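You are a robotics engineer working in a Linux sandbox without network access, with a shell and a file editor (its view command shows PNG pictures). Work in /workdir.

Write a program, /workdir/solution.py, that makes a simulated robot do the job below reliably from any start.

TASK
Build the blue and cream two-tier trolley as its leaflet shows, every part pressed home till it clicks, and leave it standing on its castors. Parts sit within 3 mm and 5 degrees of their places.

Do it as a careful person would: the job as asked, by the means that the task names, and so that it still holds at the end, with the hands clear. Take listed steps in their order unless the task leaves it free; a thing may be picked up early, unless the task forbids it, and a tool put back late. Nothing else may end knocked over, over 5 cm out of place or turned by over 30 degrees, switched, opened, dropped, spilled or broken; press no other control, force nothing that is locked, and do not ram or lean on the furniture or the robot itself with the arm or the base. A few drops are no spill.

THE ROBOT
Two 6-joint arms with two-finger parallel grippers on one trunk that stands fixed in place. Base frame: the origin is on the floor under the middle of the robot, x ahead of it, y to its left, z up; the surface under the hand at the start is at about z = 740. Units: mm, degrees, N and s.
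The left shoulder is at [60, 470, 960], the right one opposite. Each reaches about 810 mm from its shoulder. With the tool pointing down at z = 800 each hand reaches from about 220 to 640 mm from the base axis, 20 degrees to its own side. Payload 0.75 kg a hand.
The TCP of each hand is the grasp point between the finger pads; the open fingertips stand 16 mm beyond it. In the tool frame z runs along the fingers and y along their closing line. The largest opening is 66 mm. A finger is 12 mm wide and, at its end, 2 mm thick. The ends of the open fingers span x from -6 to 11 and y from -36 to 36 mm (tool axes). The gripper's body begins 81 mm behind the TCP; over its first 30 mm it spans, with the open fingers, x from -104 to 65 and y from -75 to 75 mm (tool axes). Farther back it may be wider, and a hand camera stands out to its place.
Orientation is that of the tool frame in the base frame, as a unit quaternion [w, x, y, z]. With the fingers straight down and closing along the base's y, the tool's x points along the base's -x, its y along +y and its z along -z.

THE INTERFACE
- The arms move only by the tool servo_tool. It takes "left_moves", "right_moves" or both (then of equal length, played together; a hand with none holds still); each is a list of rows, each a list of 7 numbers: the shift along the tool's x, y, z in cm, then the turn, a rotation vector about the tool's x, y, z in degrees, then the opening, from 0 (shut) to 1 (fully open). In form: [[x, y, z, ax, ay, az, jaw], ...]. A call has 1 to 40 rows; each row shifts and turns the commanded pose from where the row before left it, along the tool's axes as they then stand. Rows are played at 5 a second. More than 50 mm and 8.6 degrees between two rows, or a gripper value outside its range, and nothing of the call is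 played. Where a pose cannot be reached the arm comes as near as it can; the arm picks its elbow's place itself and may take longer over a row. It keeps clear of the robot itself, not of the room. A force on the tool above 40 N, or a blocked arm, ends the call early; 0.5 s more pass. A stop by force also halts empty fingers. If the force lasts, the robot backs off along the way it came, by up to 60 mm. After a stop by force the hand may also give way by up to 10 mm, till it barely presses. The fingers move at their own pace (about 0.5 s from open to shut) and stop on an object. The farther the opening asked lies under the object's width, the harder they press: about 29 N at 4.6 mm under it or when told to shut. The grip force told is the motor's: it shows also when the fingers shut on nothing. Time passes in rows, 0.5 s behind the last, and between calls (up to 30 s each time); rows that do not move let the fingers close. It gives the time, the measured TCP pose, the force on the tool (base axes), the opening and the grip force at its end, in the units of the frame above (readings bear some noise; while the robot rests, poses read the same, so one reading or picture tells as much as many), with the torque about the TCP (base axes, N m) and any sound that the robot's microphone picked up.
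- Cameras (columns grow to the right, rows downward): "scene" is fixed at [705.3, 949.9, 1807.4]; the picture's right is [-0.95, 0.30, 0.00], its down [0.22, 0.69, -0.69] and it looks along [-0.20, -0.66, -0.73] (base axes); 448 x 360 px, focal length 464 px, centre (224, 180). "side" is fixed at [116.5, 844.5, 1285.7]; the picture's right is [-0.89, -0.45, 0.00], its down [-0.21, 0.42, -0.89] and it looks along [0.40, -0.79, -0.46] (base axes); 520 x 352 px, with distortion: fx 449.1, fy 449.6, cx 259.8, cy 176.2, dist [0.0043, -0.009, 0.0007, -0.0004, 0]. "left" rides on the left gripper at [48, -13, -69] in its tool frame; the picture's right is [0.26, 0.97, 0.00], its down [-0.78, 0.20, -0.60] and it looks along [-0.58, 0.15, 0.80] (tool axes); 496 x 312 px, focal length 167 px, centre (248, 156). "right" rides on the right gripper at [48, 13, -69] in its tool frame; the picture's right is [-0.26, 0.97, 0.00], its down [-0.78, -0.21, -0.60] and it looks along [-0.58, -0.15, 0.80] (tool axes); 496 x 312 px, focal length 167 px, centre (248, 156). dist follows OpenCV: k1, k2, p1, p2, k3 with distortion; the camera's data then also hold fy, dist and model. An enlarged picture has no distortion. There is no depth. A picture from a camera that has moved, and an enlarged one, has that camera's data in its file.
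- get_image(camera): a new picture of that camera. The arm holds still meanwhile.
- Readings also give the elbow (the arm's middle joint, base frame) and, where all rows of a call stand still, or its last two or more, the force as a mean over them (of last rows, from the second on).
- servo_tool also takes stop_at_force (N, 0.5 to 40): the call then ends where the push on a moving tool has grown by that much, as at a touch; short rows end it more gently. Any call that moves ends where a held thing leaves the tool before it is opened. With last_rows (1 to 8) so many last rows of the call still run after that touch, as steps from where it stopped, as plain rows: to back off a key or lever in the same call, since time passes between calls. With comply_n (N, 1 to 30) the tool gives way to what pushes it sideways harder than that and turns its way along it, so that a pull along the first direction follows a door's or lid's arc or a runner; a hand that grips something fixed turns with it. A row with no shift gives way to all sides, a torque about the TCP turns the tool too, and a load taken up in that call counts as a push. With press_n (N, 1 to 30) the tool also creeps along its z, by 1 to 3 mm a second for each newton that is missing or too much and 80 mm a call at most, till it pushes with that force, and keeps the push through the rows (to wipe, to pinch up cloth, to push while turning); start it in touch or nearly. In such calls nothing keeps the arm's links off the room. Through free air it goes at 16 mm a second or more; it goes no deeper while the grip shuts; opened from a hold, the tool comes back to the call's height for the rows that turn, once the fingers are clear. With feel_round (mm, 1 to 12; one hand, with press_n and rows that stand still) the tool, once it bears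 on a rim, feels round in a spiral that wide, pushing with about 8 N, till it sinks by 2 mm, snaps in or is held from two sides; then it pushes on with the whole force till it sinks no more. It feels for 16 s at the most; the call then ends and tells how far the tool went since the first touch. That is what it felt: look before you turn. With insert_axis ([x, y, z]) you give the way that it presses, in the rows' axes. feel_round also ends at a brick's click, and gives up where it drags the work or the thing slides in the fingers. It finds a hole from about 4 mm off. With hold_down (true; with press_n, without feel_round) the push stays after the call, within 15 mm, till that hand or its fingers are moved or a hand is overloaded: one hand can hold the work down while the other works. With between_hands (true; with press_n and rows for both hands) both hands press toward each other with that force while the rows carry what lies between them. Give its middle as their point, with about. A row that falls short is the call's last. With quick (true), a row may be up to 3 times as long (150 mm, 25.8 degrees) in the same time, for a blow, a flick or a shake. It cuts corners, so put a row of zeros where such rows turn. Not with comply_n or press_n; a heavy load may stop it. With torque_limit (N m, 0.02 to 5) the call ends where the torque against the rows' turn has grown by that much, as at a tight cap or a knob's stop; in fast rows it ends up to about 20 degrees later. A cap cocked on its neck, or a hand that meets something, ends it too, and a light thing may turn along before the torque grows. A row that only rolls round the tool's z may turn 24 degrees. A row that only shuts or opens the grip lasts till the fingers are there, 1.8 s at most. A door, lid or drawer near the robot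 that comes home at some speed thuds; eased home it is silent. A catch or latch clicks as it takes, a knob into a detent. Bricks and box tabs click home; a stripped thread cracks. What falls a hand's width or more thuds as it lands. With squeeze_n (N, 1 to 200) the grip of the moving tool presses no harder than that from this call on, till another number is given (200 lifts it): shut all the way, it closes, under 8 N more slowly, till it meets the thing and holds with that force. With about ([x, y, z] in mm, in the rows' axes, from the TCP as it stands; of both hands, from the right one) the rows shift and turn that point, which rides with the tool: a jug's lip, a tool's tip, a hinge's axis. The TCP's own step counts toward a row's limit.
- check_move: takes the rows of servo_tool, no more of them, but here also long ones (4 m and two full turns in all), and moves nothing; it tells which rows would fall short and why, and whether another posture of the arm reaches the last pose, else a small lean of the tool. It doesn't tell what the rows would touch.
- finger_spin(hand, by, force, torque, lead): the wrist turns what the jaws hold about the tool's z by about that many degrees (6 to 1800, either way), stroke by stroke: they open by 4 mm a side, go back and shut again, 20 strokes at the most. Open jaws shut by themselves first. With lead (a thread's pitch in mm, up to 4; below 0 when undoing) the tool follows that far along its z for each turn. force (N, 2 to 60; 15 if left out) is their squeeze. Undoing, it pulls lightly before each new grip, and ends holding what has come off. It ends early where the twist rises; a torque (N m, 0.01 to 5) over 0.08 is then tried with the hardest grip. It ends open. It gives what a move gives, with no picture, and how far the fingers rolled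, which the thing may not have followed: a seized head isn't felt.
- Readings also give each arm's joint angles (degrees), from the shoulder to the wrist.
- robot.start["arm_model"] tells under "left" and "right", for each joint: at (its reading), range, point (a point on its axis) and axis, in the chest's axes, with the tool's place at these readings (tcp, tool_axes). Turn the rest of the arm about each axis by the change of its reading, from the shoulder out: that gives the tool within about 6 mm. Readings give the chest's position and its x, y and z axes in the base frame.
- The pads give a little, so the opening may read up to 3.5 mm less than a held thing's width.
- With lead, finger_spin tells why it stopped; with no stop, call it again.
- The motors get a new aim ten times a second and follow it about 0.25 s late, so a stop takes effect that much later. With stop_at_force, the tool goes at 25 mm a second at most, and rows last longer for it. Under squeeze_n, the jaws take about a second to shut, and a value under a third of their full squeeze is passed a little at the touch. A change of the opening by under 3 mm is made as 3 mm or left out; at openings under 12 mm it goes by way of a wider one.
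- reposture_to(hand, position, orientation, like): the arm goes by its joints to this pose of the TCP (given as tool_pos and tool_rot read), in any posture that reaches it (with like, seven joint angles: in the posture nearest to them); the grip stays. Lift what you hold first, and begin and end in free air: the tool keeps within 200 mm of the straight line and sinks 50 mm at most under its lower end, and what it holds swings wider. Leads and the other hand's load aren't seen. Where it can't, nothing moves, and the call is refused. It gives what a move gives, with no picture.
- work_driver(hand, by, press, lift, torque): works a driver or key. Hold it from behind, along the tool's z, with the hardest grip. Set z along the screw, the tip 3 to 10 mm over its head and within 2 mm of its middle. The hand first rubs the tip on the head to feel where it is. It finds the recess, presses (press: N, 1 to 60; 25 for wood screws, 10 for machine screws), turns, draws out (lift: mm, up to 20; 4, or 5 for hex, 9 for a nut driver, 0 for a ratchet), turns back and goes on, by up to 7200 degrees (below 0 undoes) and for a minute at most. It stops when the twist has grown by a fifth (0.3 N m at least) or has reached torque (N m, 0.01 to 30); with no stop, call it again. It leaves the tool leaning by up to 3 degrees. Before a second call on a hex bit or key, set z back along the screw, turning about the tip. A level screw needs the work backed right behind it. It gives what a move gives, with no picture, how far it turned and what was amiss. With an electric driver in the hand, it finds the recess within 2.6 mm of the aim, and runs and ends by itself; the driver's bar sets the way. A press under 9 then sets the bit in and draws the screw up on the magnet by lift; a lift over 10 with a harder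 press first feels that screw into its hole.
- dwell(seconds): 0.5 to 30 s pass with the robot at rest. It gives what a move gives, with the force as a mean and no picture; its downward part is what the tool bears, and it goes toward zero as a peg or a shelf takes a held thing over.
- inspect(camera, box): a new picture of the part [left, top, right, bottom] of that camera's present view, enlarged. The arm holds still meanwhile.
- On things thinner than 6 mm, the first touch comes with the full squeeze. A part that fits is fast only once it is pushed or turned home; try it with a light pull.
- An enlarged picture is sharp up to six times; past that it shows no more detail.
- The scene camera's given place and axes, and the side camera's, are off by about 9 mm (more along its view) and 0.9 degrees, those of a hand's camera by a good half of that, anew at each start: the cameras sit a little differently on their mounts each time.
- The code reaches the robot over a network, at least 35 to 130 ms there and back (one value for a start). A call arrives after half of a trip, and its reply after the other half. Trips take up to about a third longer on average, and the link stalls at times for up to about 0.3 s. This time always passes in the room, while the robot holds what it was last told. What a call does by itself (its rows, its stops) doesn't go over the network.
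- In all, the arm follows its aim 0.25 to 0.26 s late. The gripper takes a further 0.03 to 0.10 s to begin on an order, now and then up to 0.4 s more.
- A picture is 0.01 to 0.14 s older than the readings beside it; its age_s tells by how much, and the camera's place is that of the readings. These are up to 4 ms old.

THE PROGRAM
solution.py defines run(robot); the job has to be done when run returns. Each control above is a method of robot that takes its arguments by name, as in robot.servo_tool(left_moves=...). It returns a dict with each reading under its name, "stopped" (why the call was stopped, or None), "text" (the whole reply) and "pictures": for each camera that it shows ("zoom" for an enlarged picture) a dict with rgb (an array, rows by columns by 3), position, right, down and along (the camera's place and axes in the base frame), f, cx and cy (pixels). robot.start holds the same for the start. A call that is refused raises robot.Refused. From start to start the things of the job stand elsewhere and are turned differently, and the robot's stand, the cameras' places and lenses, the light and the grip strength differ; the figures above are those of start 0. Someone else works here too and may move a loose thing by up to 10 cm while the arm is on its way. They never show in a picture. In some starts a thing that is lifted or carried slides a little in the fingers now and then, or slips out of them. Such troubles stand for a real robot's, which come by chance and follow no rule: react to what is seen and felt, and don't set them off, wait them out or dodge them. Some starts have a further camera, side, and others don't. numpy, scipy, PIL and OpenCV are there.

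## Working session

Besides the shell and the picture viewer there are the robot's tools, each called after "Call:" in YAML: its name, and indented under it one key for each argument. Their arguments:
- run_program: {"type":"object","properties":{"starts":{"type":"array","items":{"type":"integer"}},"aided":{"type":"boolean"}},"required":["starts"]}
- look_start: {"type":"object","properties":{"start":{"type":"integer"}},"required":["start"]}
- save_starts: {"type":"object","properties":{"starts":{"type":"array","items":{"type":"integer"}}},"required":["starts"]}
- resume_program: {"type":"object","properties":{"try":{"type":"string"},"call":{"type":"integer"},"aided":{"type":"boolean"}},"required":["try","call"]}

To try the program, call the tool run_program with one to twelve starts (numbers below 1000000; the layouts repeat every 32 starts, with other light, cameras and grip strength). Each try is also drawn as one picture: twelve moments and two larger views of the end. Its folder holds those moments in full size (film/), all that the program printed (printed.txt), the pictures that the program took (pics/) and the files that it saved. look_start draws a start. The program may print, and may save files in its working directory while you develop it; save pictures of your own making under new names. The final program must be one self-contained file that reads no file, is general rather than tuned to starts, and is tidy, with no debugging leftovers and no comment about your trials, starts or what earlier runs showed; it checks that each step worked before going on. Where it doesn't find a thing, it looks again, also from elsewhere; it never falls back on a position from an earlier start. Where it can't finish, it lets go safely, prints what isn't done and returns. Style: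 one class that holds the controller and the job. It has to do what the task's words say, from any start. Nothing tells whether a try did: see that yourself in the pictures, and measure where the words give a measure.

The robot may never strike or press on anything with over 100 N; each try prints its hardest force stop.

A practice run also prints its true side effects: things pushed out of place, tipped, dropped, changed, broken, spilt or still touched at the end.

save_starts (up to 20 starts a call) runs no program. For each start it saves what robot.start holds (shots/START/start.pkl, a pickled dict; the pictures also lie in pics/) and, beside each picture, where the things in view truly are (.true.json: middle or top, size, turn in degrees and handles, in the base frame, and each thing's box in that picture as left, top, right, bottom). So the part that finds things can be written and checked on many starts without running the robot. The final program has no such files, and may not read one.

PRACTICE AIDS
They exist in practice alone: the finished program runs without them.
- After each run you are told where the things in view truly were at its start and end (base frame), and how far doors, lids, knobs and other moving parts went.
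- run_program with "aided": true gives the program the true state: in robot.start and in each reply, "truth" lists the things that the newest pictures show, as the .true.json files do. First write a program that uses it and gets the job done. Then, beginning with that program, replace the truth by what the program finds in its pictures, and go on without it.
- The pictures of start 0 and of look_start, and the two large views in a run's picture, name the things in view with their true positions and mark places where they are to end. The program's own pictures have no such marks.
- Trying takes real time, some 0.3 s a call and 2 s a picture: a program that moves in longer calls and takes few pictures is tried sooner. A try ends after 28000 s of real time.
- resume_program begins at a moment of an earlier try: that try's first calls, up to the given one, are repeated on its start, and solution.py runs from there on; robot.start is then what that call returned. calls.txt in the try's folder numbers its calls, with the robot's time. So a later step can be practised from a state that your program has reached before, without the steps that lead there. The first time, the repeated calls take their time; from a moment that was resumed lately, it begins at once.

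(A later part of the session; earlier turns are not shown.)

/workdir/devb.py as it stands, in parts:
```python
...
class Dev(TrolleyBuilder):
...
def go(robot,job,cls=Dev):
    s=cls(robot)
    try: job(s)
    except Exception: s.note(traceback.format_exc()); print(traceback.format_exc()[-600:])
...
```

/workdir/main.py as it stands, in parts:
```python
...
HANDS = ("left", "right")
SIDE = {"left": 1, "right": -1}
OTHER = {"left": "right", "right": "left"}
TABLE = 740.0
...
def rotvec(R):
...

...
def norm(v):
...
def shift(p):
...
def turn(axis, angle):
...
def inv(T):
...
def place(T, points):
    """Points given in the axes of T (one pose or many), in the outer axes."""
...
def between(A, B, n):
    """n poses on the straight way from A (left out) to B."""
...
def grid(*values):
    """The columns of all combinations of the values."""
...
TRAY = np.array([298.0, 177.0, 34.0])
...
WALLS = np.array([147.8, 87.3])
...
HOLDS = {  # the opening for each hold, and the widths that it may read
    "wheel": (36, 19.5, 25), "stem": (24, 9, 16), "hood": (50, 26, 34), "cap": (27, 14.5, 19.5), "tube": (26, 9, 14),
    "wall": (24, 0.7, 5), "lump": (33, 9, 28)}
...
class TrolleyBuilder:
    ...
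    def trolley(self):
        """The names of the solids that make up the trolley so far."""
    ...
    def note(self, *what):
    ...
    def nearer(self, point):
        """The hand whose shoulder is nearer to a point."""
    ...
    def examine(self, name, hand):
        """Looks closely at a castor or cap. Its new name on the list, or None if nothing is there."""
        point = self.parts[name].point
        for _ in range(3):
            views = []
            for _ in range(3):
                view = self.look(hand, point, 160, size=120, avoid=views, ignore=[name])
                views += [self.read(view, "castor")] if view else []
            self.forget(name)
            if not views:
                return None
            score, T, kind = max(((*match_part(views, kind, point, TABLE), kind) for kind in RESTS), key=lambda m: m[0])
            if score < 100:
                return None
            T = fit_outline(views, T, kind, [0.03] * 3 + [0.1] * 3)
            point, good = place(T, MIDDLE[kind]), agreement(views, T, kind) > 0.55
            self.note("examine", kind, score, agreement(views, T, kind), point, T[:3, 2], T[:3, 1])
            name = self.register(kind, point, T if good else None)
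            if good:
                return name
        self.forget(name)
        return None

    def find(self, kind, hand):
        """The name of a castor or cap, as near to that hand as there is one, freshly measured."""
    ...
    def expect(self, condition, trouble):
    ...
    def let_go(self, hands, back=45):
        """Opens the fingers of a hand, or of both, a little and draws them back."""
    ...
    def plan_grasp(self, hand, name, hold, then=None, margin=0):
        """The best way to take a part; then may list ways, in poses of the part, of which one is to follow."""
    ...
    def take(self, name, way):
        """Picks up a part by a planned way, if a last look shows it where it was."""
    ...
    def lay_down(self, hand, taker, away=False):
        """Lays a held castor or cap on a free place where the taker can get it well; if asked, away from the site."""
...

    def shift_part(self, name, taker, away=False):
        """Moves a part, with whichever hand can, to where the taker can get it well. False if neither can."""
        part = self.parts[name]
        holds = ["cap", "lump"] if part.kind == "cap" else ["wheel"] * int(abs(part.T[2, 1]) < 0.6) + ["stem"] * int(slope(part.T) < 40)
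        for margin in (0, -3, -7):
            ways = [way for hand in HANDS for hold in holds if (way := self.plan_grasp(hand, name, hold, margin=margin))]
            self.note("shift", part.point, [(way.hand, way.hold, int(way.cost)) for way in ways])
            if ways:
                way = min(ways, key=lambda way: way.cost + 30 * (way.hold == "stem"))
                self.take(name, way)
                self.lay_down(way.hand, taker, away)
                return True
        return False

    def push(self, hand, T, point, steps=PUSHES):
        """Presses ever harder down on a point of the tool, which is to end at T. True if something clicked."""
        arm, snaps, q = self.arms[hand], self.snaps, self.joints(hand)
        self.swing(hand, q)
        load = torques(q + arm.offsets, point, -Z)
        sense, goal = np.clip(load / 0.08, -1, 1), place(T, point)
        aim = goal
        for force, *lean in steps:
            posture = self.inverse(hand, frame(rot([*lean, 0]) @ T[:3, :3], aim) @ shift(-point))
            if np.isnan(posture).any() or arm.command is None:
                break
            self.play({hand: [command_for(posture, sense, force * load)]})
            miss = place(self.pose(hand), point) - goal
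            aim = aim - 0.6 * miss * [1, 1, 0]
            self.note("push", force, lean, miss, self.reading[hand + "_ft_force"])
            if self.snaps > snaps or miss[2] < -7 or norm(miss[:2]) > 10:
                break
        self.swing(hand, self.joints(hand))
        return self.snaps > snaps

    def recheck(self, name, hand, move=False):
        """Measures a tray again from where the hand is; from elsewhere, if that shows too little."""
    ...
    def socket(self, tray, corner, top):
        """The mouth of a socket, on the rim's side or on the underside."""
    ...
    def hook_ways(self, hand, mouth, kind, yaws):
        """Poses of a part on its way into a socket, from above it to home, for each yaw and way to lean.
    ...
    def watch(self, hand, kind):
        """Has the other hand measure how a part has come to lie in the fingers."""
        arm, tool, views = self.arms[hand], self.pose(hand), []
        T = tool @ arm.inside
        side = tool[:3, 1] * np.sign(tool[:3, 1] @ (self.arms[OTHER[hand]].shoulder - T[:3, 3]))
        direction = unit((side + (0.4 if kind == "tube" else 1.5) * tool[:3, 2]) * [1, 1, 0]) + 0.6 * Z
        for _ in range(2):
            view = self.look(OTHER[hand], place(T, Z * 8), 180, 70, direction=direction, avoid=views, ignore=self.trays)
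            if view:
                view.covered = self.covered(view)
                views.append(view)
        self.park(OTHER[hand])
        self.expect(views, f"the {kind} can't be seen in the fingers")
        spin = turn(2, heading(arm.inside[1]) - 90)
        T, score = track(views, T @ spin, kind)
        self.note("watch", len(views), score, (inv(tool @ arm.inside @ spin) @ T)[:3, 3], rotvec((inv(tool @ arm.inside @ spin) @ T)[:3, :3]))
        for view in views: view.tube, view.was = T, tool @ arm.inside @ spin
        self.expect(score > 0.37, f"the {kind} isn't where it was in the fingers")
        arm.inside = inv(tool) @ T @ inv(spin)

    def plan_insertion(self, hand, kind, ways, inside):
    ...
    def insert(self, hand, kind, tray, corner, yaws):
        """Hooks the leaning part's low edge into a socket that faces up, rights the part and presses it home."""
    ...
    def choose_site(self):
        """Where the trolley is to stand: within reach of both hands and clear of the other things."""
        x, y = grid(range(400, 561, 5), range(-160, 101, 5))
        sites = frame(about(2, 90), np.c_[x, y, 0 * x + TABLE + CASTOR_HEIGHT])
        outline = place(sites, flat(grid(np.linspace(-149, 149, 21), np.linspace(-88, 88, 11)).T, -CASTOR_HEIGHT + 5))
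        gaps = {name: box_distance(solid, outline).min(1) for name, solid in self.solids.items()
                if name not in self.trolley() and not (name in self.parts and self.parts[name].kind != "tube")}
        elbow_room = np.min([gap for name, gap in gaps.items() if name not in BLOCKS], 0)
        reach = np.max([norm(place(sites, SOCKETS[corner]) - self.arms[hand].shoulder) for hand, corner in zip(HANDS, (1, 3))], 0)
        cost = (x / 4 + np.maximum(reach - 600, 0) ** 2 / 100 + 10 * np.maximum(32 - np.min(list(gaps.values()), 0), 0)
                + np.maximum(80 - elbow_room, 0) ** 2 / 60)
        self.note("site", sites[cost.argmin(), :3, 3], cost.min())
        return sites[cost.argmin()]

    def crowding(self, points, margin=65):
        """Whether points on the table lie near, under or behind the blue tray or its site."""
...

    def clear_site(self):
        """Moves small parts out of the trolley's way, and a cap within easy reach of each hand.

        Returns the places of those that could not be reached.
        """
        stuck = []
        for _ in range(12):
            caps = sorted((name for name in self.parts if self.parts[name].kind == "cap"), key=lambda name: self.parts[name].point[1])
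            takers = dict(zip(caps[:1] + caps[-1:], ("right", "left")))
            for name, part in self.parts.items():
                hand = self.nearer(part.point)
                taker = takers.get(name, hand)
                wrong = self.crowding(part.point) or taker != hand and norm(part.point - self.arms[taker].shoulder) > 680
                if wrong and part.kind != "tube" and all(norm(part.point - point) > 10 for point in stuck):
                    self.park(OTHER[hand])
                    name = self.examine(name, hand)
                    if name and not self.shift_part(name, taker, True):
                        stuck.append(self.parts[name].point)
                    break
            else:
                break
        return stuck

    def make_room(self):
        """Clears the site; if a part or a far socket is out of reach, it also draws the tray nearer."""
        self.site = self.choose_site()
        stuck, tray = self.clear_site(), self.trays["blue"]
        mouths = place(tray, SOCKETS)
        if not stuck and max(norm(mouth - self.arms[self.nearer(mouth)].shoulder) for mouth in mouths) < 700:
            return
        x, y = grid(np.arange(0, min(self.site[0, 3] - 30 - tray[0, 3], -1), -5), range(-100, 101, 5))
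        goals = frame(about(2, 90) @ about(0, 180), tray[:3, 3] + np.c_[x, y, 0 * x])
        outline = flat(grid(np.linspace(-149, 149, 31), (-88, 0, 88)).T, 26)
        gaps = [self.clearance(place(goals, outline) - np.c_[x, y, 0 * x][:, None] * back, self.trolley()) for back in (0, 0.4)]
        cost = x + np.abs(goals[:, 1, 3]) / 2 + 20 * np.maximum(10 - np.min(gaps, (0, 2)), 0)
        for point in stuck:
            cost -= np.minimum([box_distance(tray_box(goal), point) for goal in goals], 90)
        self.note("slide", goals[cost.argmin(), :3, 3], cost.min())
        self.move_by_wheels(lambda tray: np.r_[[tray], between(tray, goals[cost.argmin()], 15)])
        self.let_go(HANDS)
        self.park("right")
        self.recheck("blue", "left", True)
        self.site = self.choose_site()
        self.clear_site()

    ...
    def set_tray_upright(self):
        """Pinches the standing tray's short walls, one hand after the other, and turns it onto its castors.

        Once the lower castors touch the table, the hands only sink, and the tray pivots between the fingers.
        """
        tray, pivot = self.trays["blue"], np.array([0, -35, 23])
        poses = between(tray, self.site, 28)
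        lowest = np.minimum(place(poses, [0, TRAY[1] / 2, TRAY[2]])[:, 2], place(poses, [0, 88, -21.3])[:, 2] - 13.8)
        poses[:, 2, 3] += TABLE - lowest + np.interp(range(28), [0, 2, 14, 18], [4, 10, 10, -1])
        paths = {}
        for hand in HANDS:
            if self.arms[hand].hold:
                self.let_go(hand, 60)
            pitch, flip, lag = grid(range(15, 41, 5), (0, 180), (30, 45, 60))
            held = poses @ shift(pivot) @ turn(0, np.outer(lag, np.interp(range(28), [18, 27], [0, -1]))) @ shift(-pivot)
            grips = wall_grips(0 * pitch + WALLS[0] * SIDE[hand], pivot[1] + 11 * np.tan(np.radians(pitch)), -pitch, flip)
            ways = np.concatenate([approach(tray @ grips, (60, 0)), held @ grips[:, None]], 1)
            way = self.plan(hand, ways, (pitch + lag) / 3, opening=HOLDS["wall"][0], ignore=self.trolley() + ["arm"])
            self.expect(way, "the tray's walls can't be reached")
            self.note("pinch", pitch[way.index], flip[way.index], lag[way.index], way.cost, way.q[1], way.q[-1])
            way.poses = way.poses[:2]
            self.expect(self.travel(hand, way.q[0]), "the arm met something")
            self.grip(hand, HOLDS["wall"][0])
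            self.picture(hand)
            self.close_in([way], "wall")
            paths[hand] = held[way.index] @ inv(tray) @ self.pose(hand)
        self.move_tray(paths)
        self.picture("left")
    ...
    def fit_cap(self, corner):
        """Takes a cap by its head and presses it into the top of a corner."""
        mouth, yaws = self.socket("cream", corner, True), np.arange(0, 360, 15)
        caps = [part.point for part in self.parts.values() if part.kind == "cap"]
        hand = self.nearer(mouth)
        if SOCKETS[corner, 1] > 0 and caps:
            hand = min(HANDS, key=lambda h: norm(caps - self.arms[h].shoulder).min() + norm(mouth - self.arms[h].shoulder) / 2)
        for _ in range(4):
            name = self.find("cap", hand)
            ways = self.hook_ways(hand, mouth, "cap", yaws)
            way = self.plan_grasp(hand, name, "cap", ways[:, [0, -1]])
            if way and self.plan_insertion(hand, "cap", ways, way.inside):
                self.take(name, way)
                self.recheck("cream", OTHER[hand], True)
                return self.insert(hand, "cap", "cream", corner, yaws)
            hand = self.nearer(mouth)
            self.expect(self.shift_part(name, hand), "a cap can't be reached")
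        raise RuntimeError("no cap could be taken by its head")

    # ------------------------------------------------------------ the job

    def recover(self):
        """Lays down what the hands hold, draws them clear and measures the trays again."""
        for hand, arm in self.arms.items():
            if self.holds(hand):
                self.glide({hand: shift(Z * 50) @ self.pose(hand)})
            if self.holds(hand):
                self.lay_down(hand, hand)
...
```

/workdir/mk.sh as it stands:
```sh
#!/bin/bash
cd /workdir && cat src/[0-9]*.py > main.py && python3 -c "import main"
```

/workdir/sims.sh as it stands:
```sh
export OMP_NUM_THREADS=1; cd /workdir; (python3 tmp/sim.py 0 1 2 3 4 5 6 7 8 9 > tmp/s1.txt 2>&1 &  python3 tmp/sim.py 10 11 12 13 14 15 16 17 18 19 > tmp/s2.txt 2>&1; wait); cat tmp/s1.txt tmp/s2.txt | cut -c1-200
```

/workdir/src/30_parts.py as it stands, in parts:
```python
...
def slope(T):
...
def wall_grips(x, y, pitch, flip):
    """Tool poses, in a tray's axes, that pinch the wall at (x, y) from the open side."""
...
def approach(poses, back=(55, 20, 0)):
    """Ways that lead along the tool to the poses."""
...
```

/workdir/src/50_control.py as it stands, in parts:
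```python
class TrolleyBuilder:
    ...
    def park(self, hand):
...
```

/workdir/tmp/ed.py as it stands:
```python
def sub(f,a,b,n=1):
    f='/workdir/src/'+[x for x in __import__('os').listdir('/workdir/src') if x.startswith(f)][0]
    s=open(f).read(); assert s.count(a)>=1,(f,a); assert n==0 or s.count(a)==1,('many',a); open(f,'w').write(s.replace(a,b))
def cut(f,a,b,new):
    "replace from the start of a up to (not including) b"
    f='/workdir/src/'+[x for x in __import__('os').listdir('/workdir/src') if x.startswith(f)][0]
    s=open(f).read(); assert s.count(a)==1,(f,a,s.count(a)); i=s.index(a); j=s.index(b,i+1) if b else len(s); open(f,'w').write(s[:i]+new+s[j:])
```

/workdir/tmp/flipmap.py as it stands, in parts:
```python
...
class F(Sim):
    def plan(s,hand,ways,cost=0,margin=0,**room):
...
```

```bash
cd /workdir && PYTHONPATH=tmp python3 - <<'E'
from ed import *
cut('70','        tray, pivot = self.trays["blue"], np.array([0, -35, 23])','            self.expect(way, "the tray\'s walls','''        tray = self.trays["blue"]
        poses = between(tray, self.site, 28)
        to_turn = norm(rotvec(poses[:, :3, :3] @ self.site[:3, :3].T))
        lowest = np.minimum(place(poses, [0, TRAY[1] / 2, TRAY[2]])[:, 2], place(poses, [0, 88, -21.3])[:, 2] - 13.8)
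        poses[:, 2, 3] += TABLE - lowest + np.interp(range(28), [0, 2, 6, 10], [4, 8, 8, -1])
        paths = {}
        for hand in HANDS:
            if self.arms[hand].hold:
                self.let_go(hand, 60)
            pitch, flip, lag, y = grid(range(15, 41, 5), (0, 180), (30, 40, 50, 60, 68), (-35, -20, -5))
            pivots = shift(np.c_[0 * y, y, 0 * y + 23])[:, None]
            held = poses @ pivots @ turn(0, np.minimum(to_turn - lag[:, None], 0)) @ inv(pivots)
            grips = wall_grips(0 * y + WALLS[0] * SIDE[hand], y + 11 * np.tan(np.radians(pitch)), -pitch, flip)
            ways = np.concatenate([approach(tray @ grips, (60, 0)), held @ grips[:, None]], 1)
            way = self.plan(hand, ways, np.where(lag - pitch > 39, np.inf, (pitch + lag + y + 35) / 3),
                            opening=HOLDS["wall"][0], ignore=self.trolley() + ["arm"])
''')
sub('70','lag[way.index], way.cost','lag[way.index], y[way.index], way.cost')
sub('70','** 2 / 100 + 10 * np.maximum(32 -','** 2 / 60 + 10 * np.maximum(27 -')
cut('70','    def shift_part(','    def push(','''    def shift_part(self, name, taker, away=False):
        """Moves a part, with whichever hand can, to where the taker can get it well. False if neither can.

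        If asked, the taker's own hand lays it away from the trolley's site.
        """
        part = self.parts[name]
        holds = ["cap", "lump"] if part.kind == "cap" else ["wheel"] * int(abs(part.T[2, 1]) < 0.6) + ["stem"] * int(slope(part.T) < 40)
        for margin in (0, -3, -7):
            ways = [way for hand in HANDS for hold in holds if (way := self.plan_grasp(hand, name, hold, margin=margin))]
            self.note("shift", part.point, [(way.hand, way.hold, int(way.cost)) for way in ways])
            if ways:
                way = min(ways, key=lambda way: way.cost + 30 * (way.hold == "stem") + 60 * (way.hand != taker))
                self.take(name, way)
                self.lay_down(way.hand, taker, away and way.hand == taker)
                return True
        return False

''')
cut('70','    def clear_site(self','    def make_room','''    def clear_site(self):
        """Moves small parts out of the trolley's way, so that two caps lie within easy reach of each hand.

        Returns the places of those that could not be reached.
        """
        stuck = []
        for _ in range(14):
            names = sorted(self.parts, key=lambda name: (self.parts[name].kind != "cap", self.parts[name].point[1]))
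            for name, taker in zip(names, ["right", "right", "left", "left"] + [None] * len(names)):
                part, hand = self.parts[name], self.nearer(self.parts[name].point)
                taker = taker if taker and part.kind == "cap" else hand
                wrong = self.crowding(part.point) or taker != hand and norm(part.point - self.arms[taker].shoulder) > 640
                if wrong and part.kind != "tube" and all(norm(part.point - point) > 10 for point in stuck):
                    self.park(OTHER[hand])
                    name = self.examine(name, hand)
                    if name and not self.shift_part(name, taker, True):
                        stuck.append(self.parts[name].point)
                    break
            else:
                break
        return stuck

''')
cut('70','        mouth, yaws = self.socket("cream", corner, True)','    # ------------------------------------------------------------ the job','''        mouth, yaws = self.socket("cream", corner, True), np.arange(0, 360, 15)
        owner = self.nearer(mouth)
        for _ in range(4):
            name = self.find("cap", owner)
            for hand in (owner, OTHER[owner]):
                ways = self.hook_ways(hand, mouth, "cap", yaws)
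                way = self.plan_grasp(hand, name, "cap", ways[:, [0, -1]])
                if way and self.plan_insertion(hand, "cap", ways, way.inside):
                    self.take(name, way)
                    self.recheck("cream", OTHER[hand], True)
                    return self.insert(hand, "cap", "cream", corner, yaws)
            self.expect(self.shift_part(name, owner, True), "a cap can't be reached")
        raise RuntimeError("no cap could be taken by its head")

''')
E
./mk.sh; sed -i 's/l\[:26\]/l[6:30]/' tmp/flipmap.py; python3 tmp/flipmap.py | cut -c1-170; bash sims.sh
```

```text
490 -110 515 -130 ok [68, 50] ['30.0 0.0 68.0 -35.0 68.5', '35.0 0.0 30.0 -35.0 50.2']
490 -110 535 -90 ok [53, 44] ['30.0 0.0 68.0 -35.0 53.3', '30.0 0.0 30.0 -35.0 44.6']
490 -110 505 -110 ok [50, 46] ['30.0 0.0 68.0 -35.0 50.5', '35.0 0.0 30.0 -35.0 46.1']
550 60 515 35 ok [38, 41] ['30.0 0.0 30.0 -35.0 38.3', '30.0 180.0 50.0 -35.0 41']
550 60 515 80 ok [38, 44] ['35.0 0.0 30.0 -35.0 38.1', '30.0 180.0 60.0 -35.0 45']
500 -90 465 -110 ok [44, 43] ['35.0 0.0 60.0 -35.0 44.2', '35.0 0.0 30.0 -35.0 43.3']
500 -90 490 -70 ok [42, 38] ['35.0 0.0 50.0 -35.0 42.6', '35.0 0.0 30.0 -35.0 38.4']
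500 60 465 60 ok [37, 38] ['35.0 0.0 30.0 -35.0 37.8', '35.0 0.0 40.0 -35.0 38.8']
450 10 415 0 ok [36, 36] ['35.0 0.0 30.0 -35.0 36.6', '35.0 0.0 30.0 -35.0 36.1']
490 0 515 0 ok [40, 40] ['35.0 0.0 40.0 -35.0 40.3', '35.0 0.0 40.0 -35.0 40.4']
0 ok moves 5 stuck 0 jumps 0 7s
1 ok moves 7 stuck 0 jumps 0 6s
2 ok moves 7 stuck 0 jumps 0 8s
3 ok moves 4 stuck 0 jumps 0 9s
4 ok moves 9 stuck 3 jumps 0 7s
5 ok moves 5 stuck 0 jumps 0 7s
6 ok moves 6 stuck 0 jumps 0 7s
7 ok moves 5 stuck 1 jumps 0 7s
8 ok moves 7 stuck 0 jumps 0 8s
9 ok moves 7 stuck 0 jumps 0 7s
10 ok moves 4 stuck 0 jumps 0 5s
11 ok moves 5 stuck 0 jumps 0 7s
12 ok moves 5 stuck 1 jumps 0 7s
13 ok moves 7 stuck 1 jumps 0 9s
14 ok moves 4 stuck 0 jumps 0 6s
15 ok moves 5 stuck 0 jumps 0 7s
16 ok moves 6 stuck 0 jumps 0 8s
17 FAIL ('fit_tube', 0) the tube can't be seen in the fingers | insert 0 38 10.2 [ -65   44   91   72   80 -134] moves 9 stuck 0 jumps 0 6s
18 ok moves 6 stuck 0 jumps 0 9s
19 ok moves 7 stuck 4 jumps 0 9s
```

```bash
cd /workdir && PYTHONPATH=tmp python3 - <<'E'
from ed import *
sub('70','''        self.expect(views, f"the {kind} can't be seen in the fingers")
''','''        if not views:
            return
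''')
cut('70','            pitch, flip, lag, y = grid','            ways = np.concatenate([approach(tray @ grips','''            pitch, flip, lag = grid(range(15, 41, 5), (0, 180), (30, 40, 50, 60, 68))
            held = poses @ pivot @ turn(0, np.minimum(to_turn - lag[:, None], 0)) @ inv(pivot)
            grips = wall_grips(0 * lag + WALLS[0] * SIDE[hand], pivot[1, 3] + 11 * np.tan(np.radians(pitch)), -pitch, flip)
''')
sub('70','(pitch + lag + y + 35) / 3','(pitch + lag) / 3')
sub('70','lag[way.index], y[way.index], way.cost','lag[way.index], way.cost')
sub('70','''        tray = self.trays["blue"]
        poses = between(tray, self.site, 28)''','''        tray, pivot = self.trays["blue"], shift([0, -35, 23])
        poses = between(tray, self.site, 28)''')
E
./mk.sh; python3 tmp/sim.py 17; cat > solution.py <<'E'
import sys; sys.path.insert(0,'/workdir')
from devb import *
def run(robot): go(robot,Dev.build)
E
```

```text
17 ok moves 9 stuck 0 jumps 0 8s
```

Call:
run_program:
  starts: [0,13]

```text
start 0: the program ran to its end; ended at 1347 s after 945 calls; force stops 0; side effects: trolley cap2 is still touched; picture: runs/051_start0/film.png
truly, at the start (base frame, mm): blue trolley tray middle [500.0, 10.0, 757.0], turned -90.0 degrees; blue castor middle [653.0, 357.0, 749.0], turned -80.0 degrees; blue castor middle [557.0, 454.0, 749.0], turned -161.0 degrees; blue castor middle [470.0, 187.0, 749.0], turned -168.0 degrees; blue castor middle [366.0, 138.0, 749.0], turned -135.0 degrees; cream tube middle [520.0, 388.0, 762.0], turned -90.0 degrees; cream tube middle [520.0, 343.0, 762.0], turned -90.0 degrees; cream tube middle [520.0, 298.0, 762.0], turned -90.0 degrees; cream tube middle [520.0, 253.0, 762.0], turned -90.0 degrees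; cream trolley tray middle [480.0, -361.0, 757.0], turned -6.0 degrees; blue end cap middle [575.0, 190.0, 749.0], turned 80.0 degrees; blue end cap middle [374.0, 17.0, 749.0], turned -43.0 degrees; blue end cap middle [395.0, -175.0, 749.0], turned 48.0 degrees; blue end cap middle [269.0, -2.0, 749.0], turned 119.0 degrees; fourth blue castor swivel middle [382.0, 154.0, 755.0], turned to 0.3 degrees (shut 0.0, open 360.0); fourth blue castor wheel middle [386.0, 158.0, 756.0], turned to -2.8 degrees (shut 0.0, open 360.0)
truly, at the end (base frame, mm): blue trolley tray middle [481.0, 64.0, 792.0], turned -70.0 degrees; blue castor middle [359.0, 169.0, 781.0], turned -42.0 degrees; blue castor middle [453.0, -94.0, 781.0], turned 78.0 degrees; blue castor middle [603.0, -41.0, 781.0], turned 170.0 degrees; blue castor middle [509.0, 223.0, 781.0], turned -160.0 degrees; cream tube middle [359.0, 169.0, 883.0], turned -58.0 degrees; cream tube middle [509.0, 223.0, 883.0], turned 25.0 degrees; cream tube middle [453.0, -94.0, 883.0], turned -141.0 degrees; cream tube middle [603.0, -41.0, 883.0], turned -121.0 degrees; cream trolley tray middle [481.0, 64.0, 977.0], turned -70.0 degrees; blue end cap middle [417.0, 460.0, 749.0], turned -8.0 degrees; blue end cap middle [287.0, 131.0, 749.0], turned -53.0 degrees; blue end cap middle [604.0, -41.0, 995.0], turned -94.0 degrees; blue end cap middle [269.0, -2.0, 749.0], turned 119.0 degrees; trolley leaflet middle [731.0, 8.0, 873.0], turned -86.0 degrees; third blue castor swivel middle [610.0, -42.0, 760.0], turned to -1.3 degrees (shut 0.0, open 360.0)
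truly, parts that move: fourth blue castor swivel turns from 0 (shut) to 360 (open) degrees: 0.3 at the start, -6.3 to 2.6 on the way, 1.6 at the end; fourth blue castor wheel turns from 0 (shut) to 360 (open) degrees: -2.8 at the start, -107.2 to -2.6 on the way, -98.3 at the end; third blue castor swivel turns from 0 (shut) to 360 (open) degrees: 0.3 at the start, -37.8 to 2.8 on the way, -1.3 at the end; third blue castor wheel turns from 0 (shut) to 360 (open) degrees: -1.9 at the start, -153.2 to -1.9 on the way, -153.2 at the end; second blue castor swivel turns from 0 (shut) to 360 (open) degrees: 0.3 at the start, -146.8 to 3.9 on the way, -106.5 at the end; second blue castor wheel turns from 0 (shut) to 360 (open) degrees: -1.9 at the start, -95.4 to 495.6 on the way, 174 at the end; first blue castor wheel turns from 0 (shut) to 360 (open) degrees: -3.5 at the start, -432.6 to 11.5 on the way, -432.6 at the end; first blue castor swivel turns from 0 (shut) to 360 (open) degrees: 0 at the start, -0.9 to 175.9 on the way, 175.9 at the end
Trouble: a pose is out of the right arm's reach.
Trouble: a pose is out of the right arm's reach.
le "/workdir/main.py", line 894, in glide
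    return self.follow({hand: between(self.pose(hand), T, n) for hand, T in goals.items()}, **options)
           ~~~~~~~~~~~^^^^^^^^^^^^^^^^^^^^^^^^^^^^^^^^^^^^^^^^^^^^^^^^^^^^^^^^^^^^^^^^^^^^^^^^^^^^^^^^
  File "/workdir/main.py", line 882, in follow
    self.expect(not np.isnan(goal).any(), f"a pose is out of the {hand} arm's reach")
    ~~~~~~~~~~~^^^^^^^^^^^^^^^^^^^^^^^^^^^^^^^^^^^^^^^^^^^^^^^^^^^^^^^^^^^^^^^^^^^^^^
  File "/workdir/main.py", line 1368, in expect
    raise RuntimeError(trouble)
RuntimeError: a pose is out of the right arm's reach

start 13: the program ran to its end; ended at 1638 s after 1120 calls; force stops 0; side effects: none; picture: runs/051_start13/film.png
truly, at the start (base frame, mm): blue trolley tray middle [450.0, 10.0, 757.0], turned -90.0 degrees; blue castor middle [496.0, 458.0, 749.0], turned 63.0 degrees; blue castor middle [334.0, -38.0, 752.0], turned 37.0 degrees; blue castor middle [335.0, 145.0, 749.0], turned -123.0 degrees; blue castor middle [374.0, 290.0, 749.0], turned -78.0 degrees; cream tube middle [516.0, 397.0, 762.0], turned -82.0 degrees; cream tube middle [522.0, 352.0, 762.0], turned -82.0 degrees; cream tube middle [528.0, 308.0, 762.0], turned -82.0 degrees; cream tube middle [535.0, 263.0, 762.0], turned -82.0 degrees; cream trolley tray middle [420.0, -331.0, 757.0], turned 7.0 degrees; blue end cap middle [343.0, -119.0, 749.0], turned 108.0 degrees; blue end cap middle [329.0, -165.0, 749.0], turned 62.0 degrees; blue end cap middle [560.0, -166.0, 749.0], turned 4.0 degrees; blue end cap middle [486.0, 197.0, 749.0], turned 51.0 degrees; second blue castor wheel middle [343.0, -65.0, 752.0], turned to -3.4 degrees (shut 0.0, open 360.0); second blue castor swivel middle [341.0, -59.0, 752.0],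 turned to -0.9 degrees (shut 0.0, open 360.0)
truly, at the end (base frame, mm): blue trolley tray middle [386.0, -5.0, 792.0], turned -89.0 degrees; blue castor middle [469.0, -143.0, 781.0], turned -170.0 degrees; blue castor middle [462.0, 137.0, 781.0], turned -163.0 degrees; blue castor middle [303.0, 133.0, 781.0], turned -118.0 degrees; cream tube middle [303.0, 133.0, 883.0], turned -68.0 degrees; cream tube middle [462.0, 137.0, 883.0], turned -140.0 degrees; cream tube middle [310.0, -147.0, 883.0], turned 115.0 degrees; cream tube middle [469.0, -143.0, 883.0], turned -163.0 degrees; cream trolley tray middle [386.0, -4.0, 976.0], turned -89.0 degrees; blue end cap middle [462.0, 138.0, 995.0], turned -34.0 degrees; blue end cap middle [469.0, -142.0, 995.0], turned -106.0 degrees; blue end cap middle [310.0, -146.0, 995.0], turned -61.0 degrees; blue end cap middle [303.0, 134.0, 995.0], turned 72.0 degrees; castor block middle [295.0, 320.0, 751.0], turned -90.0 degrees; tube rest middle [525.0, 331.0, 751.0], turned -82.0 degrees; first blue castor swivel middle [316.0, -145.0, 760.0], turned to -70.4 degrees (shut 0.0, open 360.0)
truly, parts that move: second blue castor wheel turns from 0 (shut) to 360 (open) degrees: -3.4 at the start, -124.4 to 42.8 on the way, -124.4 at the end; second blue castor swivel turns from 0 (shut) to 360 (open) degrees: -0.9 at the start, -1.5 to 82.1 on the way, 7.4 at the end; third blue castor swivel turns from 0 (shut) to 360 (open) degrees: 0.3 at the start, 0.3 to 21.8 on the way, 18 at the end; third blue castor wheel turns from 0 (shut) to 360 (open) degrees: -1.9 at the start, -165.1 to -1.4 on the way, -144 at the end; fourth blue castor wheel turns from 0 (shut) to 360 (open) degrees: -2.8 at the start, -97.9 to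 576 on the way, 568.3 at the end; fourth blue castor swivel turns from 0 (shut) to 360 (open) degrees: 0.3 at the start, -133.4 to 30.1 on the way, -133.4 at the end; first blue castor wheel turns from 0 (shut) to 360 (open) degrees: -3.5 at the start, -230.5 to -3 on the way, -228.1 at the end; first blue castor swivel turns from 0 (shut) to 360 (open) degrees: 0 at the start, -71.9 to 0 on the way, -70.4 at the end
Trouble: a castor's socket can't be reached.
```

```bash
cd /workdir; wc -l src/*.py devb.py; ls runs | tail -8
```

```text
   237 src/10_math.py
   125 src/20_pattern.py
   299 src/30_parts.py
   348 src/50_control.py
   350 src/60_survey.py
   613 src/70_handle.py
     3 src/90_run.py
    67 devb.py
  2042 total
045_start0
046_start0
047_start0
048_start0
049_start0
050_start0
051_start0
051_start13
```

```bash
cd /workdir; cat src/90_run.py; cat rep.sh; cat devb.py
```

```text
def run(robot):
    TrolleyBuilder(robot).build()
#!/bin/bash
# rep.sh RUN [regex] [width]
for d in /workdir/runs/$1_start*; do echo "== $(basename $d)"; grep -E "${2:-TROUBLE|Error|real}" $d/notes.txt | cut -c1-${3:-110}; done
import sys,pickle,time,traceback,os
from main import *
np.set_printoptions(precision=2,suppress=True,linewidth=190)
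class Spy:
    def __init__(s,robot): s._r=robot; s.start=robot.start; s.Refused=robot.Refused; s.calls=[]; s.truth=None; s.n=0
    def __getattr__(s,n):
        def f(**k):
            s.n+=1
            try: r=getattr(s._r,n)(**k)
            except s.Refused as e: s.n-=1; s.owner.note('REFUSED',n,e,np.array(k.get('like',0))); raise
            if r.get('pictures'): s.truth=r.get('truth')
            if r.get('stopped'): s.owner.note('STOPPED',n,r['stopped'])
            ex=[l for l in r['text'].split('\n') if n not in('get_image','inspect') and not l.startswith(('left','right','chest','t:','truth'))]
            if ex: s.owner.note('TEXT',ex)
            return r
        return f
class Dev(TrolleyBuilder):
    def __init__(s,robot):
        spy=Spy(robot); spy.owner=s; s.views=[]; s.plays=[]; s.tag=''; s.out=open('notes.txt','w'); s.t0=time.time()
        if robot.start['t']>0: spy.start=pickle.load(open('/workdir/shots/0/start.pkl','rb'))
        super().__init__(spy); s.reading=spy.start=robot.start
    def note(s,*a): print('[%d t%.0f v%d]'%(s.robot.n,s.reading['t'],len(s.views)),*[round(float(x),2) if isinstance(x,(float,np.floating)) else x for x in a],file=s.out,flush=True)
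    def picture(s,*a,**k):
        V=super().picture(*a,**k); V.truth=s.robot.truth; V.tag=s.tag or sys._getframe(2 if sys._getframe(1).f_code.co_name=='look' else 1).f_code.co_name; V.n=s.robot.n; V.solids=dict(s.solids); s.views.append(V); return V
    def play(s,commands,**k):
        pre={h:(s.joints(h),s.arms[h].command) for h in commands}; r=super().play(commands,**k)
        for h in commands: s.plays.append((s.robot.n,sys._getframe(2).f_code.co_name+'/'+sys._getframe(3).f_code.co_name,h,*pre[h],np.array(commands[h]),s.joints(h),s.arms[h].sense.copy()))
        return r
    def state(s): return {k:v for k,v in s.__dict__.items() if k not in('robot','reading','views','out','t0','tag','plays')}
    def save(s):
        pickle.dump(dict(log=[Record(**{**{k:v for k,v in vars(V).items() if k not in('evidence','covered','edges')},'rgb':np.clip(V.rgb+.5,0,255).astype(np.uint8)}) for V in s.views],plays=s.plays,state=s.state(),start=s.robot.start),open('log.pkl','wb'))
        s.note('real %.0f s cpu %.0f s'%(time.time()-s.t0,time.process_time()))
    def mark(s,name):
        pickle.dump(s.state(),open('state_%s_%d.pkl'%(name,s.robot.n),'wb')); s.note('MARK',name)
def go(robot,job,cls=Dev):
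    s=cls(robot)
    try: job(s)
    except Exception: s.note(traceback.format_exc()); print(traceback.format_exc()[-600:])
    finally: s.save()
def castor_truth(L,near):
    c=min((t for t in L if t['name']=='blue castor'),key=lambda t:norm(np.array(t['centre'])-near)); p=np.array(c['centre'])
    sw=min((t for t in L if 'swivel' in t['name']),key=lambda t:norm(np.array(t['pivot'])-p)); wh=[t for t in L if t['name']==sw['name'].replace('swivel','wheel')][0]
    z=unit(sw['axis']); d=np.array(wh['pivot'])-p; z=z*np.sign(z@d); x=unit(np.cross(wh['axis'],z)); x=x*np.sign(x@d)
    R=np.c_[x,np.cross(z,x),z]; return frame(R,(p-9*z+wh['pivot']-R@[8.5,0,36.3])/2)
def load(run):
    D=pickle.load(open('/workdir/runs/'+run+'/log.pkl','rb')); s=TrolleyBuilder.__new__(TrolleyBuilder); s.__dict__.update(D['state']); s.reading=D['start']
    for V in D['log']: V.rgb=V.rgb.astype(np.float32)
    return s,D['log']
def overlay(V,T,kind,edges=True):
    im=np.clip(255*(np.clip(V.rgb,0,255)/255)**.6,0,255).astype(np.uint8).copy()
    if edges and hasattr(V,'edges'):
        for u,v in V.edges: cv2.circle(im,(int(u),int(v)),1,(0,255,0),-1)
    for T in (T if isinstance(T,list) else [T]):
        for piece in SHAPES[kind]:
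            hull=cv2.convexHull(np.round((np.clip(project(V,place(T,piece)),-4000,4000)-.5)*8).astype(np.int32)); cv2.polylines(im,[hull],True,(255,0,0),1,cv2.LINE_AA,shift=3)
    return im
def resume(s,run,n):
    import glob
    keep=dict(s.solids)
    s.__dict__.update(pickle.load(open(glob.glob('/workdir/runs/%s/state_*_%d.pkl'%(run,n))[0],'rb'))); s.robot.n=n
    for k,v in keep.items(): s.solids.setdefault(k,v)
class Loud(Dev):
    def creep(s,hand,poses,point,*a,**k):
        for T in poses:
            r=super().creep(hand,[T],point,*a,**k); s.note('  creep',place(s.pose(hand),point)-place(T,point),rotvec((inv(T)@s.pose(hand))[:3,:3]),s.arms[hand].sense.round().astype(int),s.reading[hand+'_ft_force'])
            if not r: return r
        return True
```

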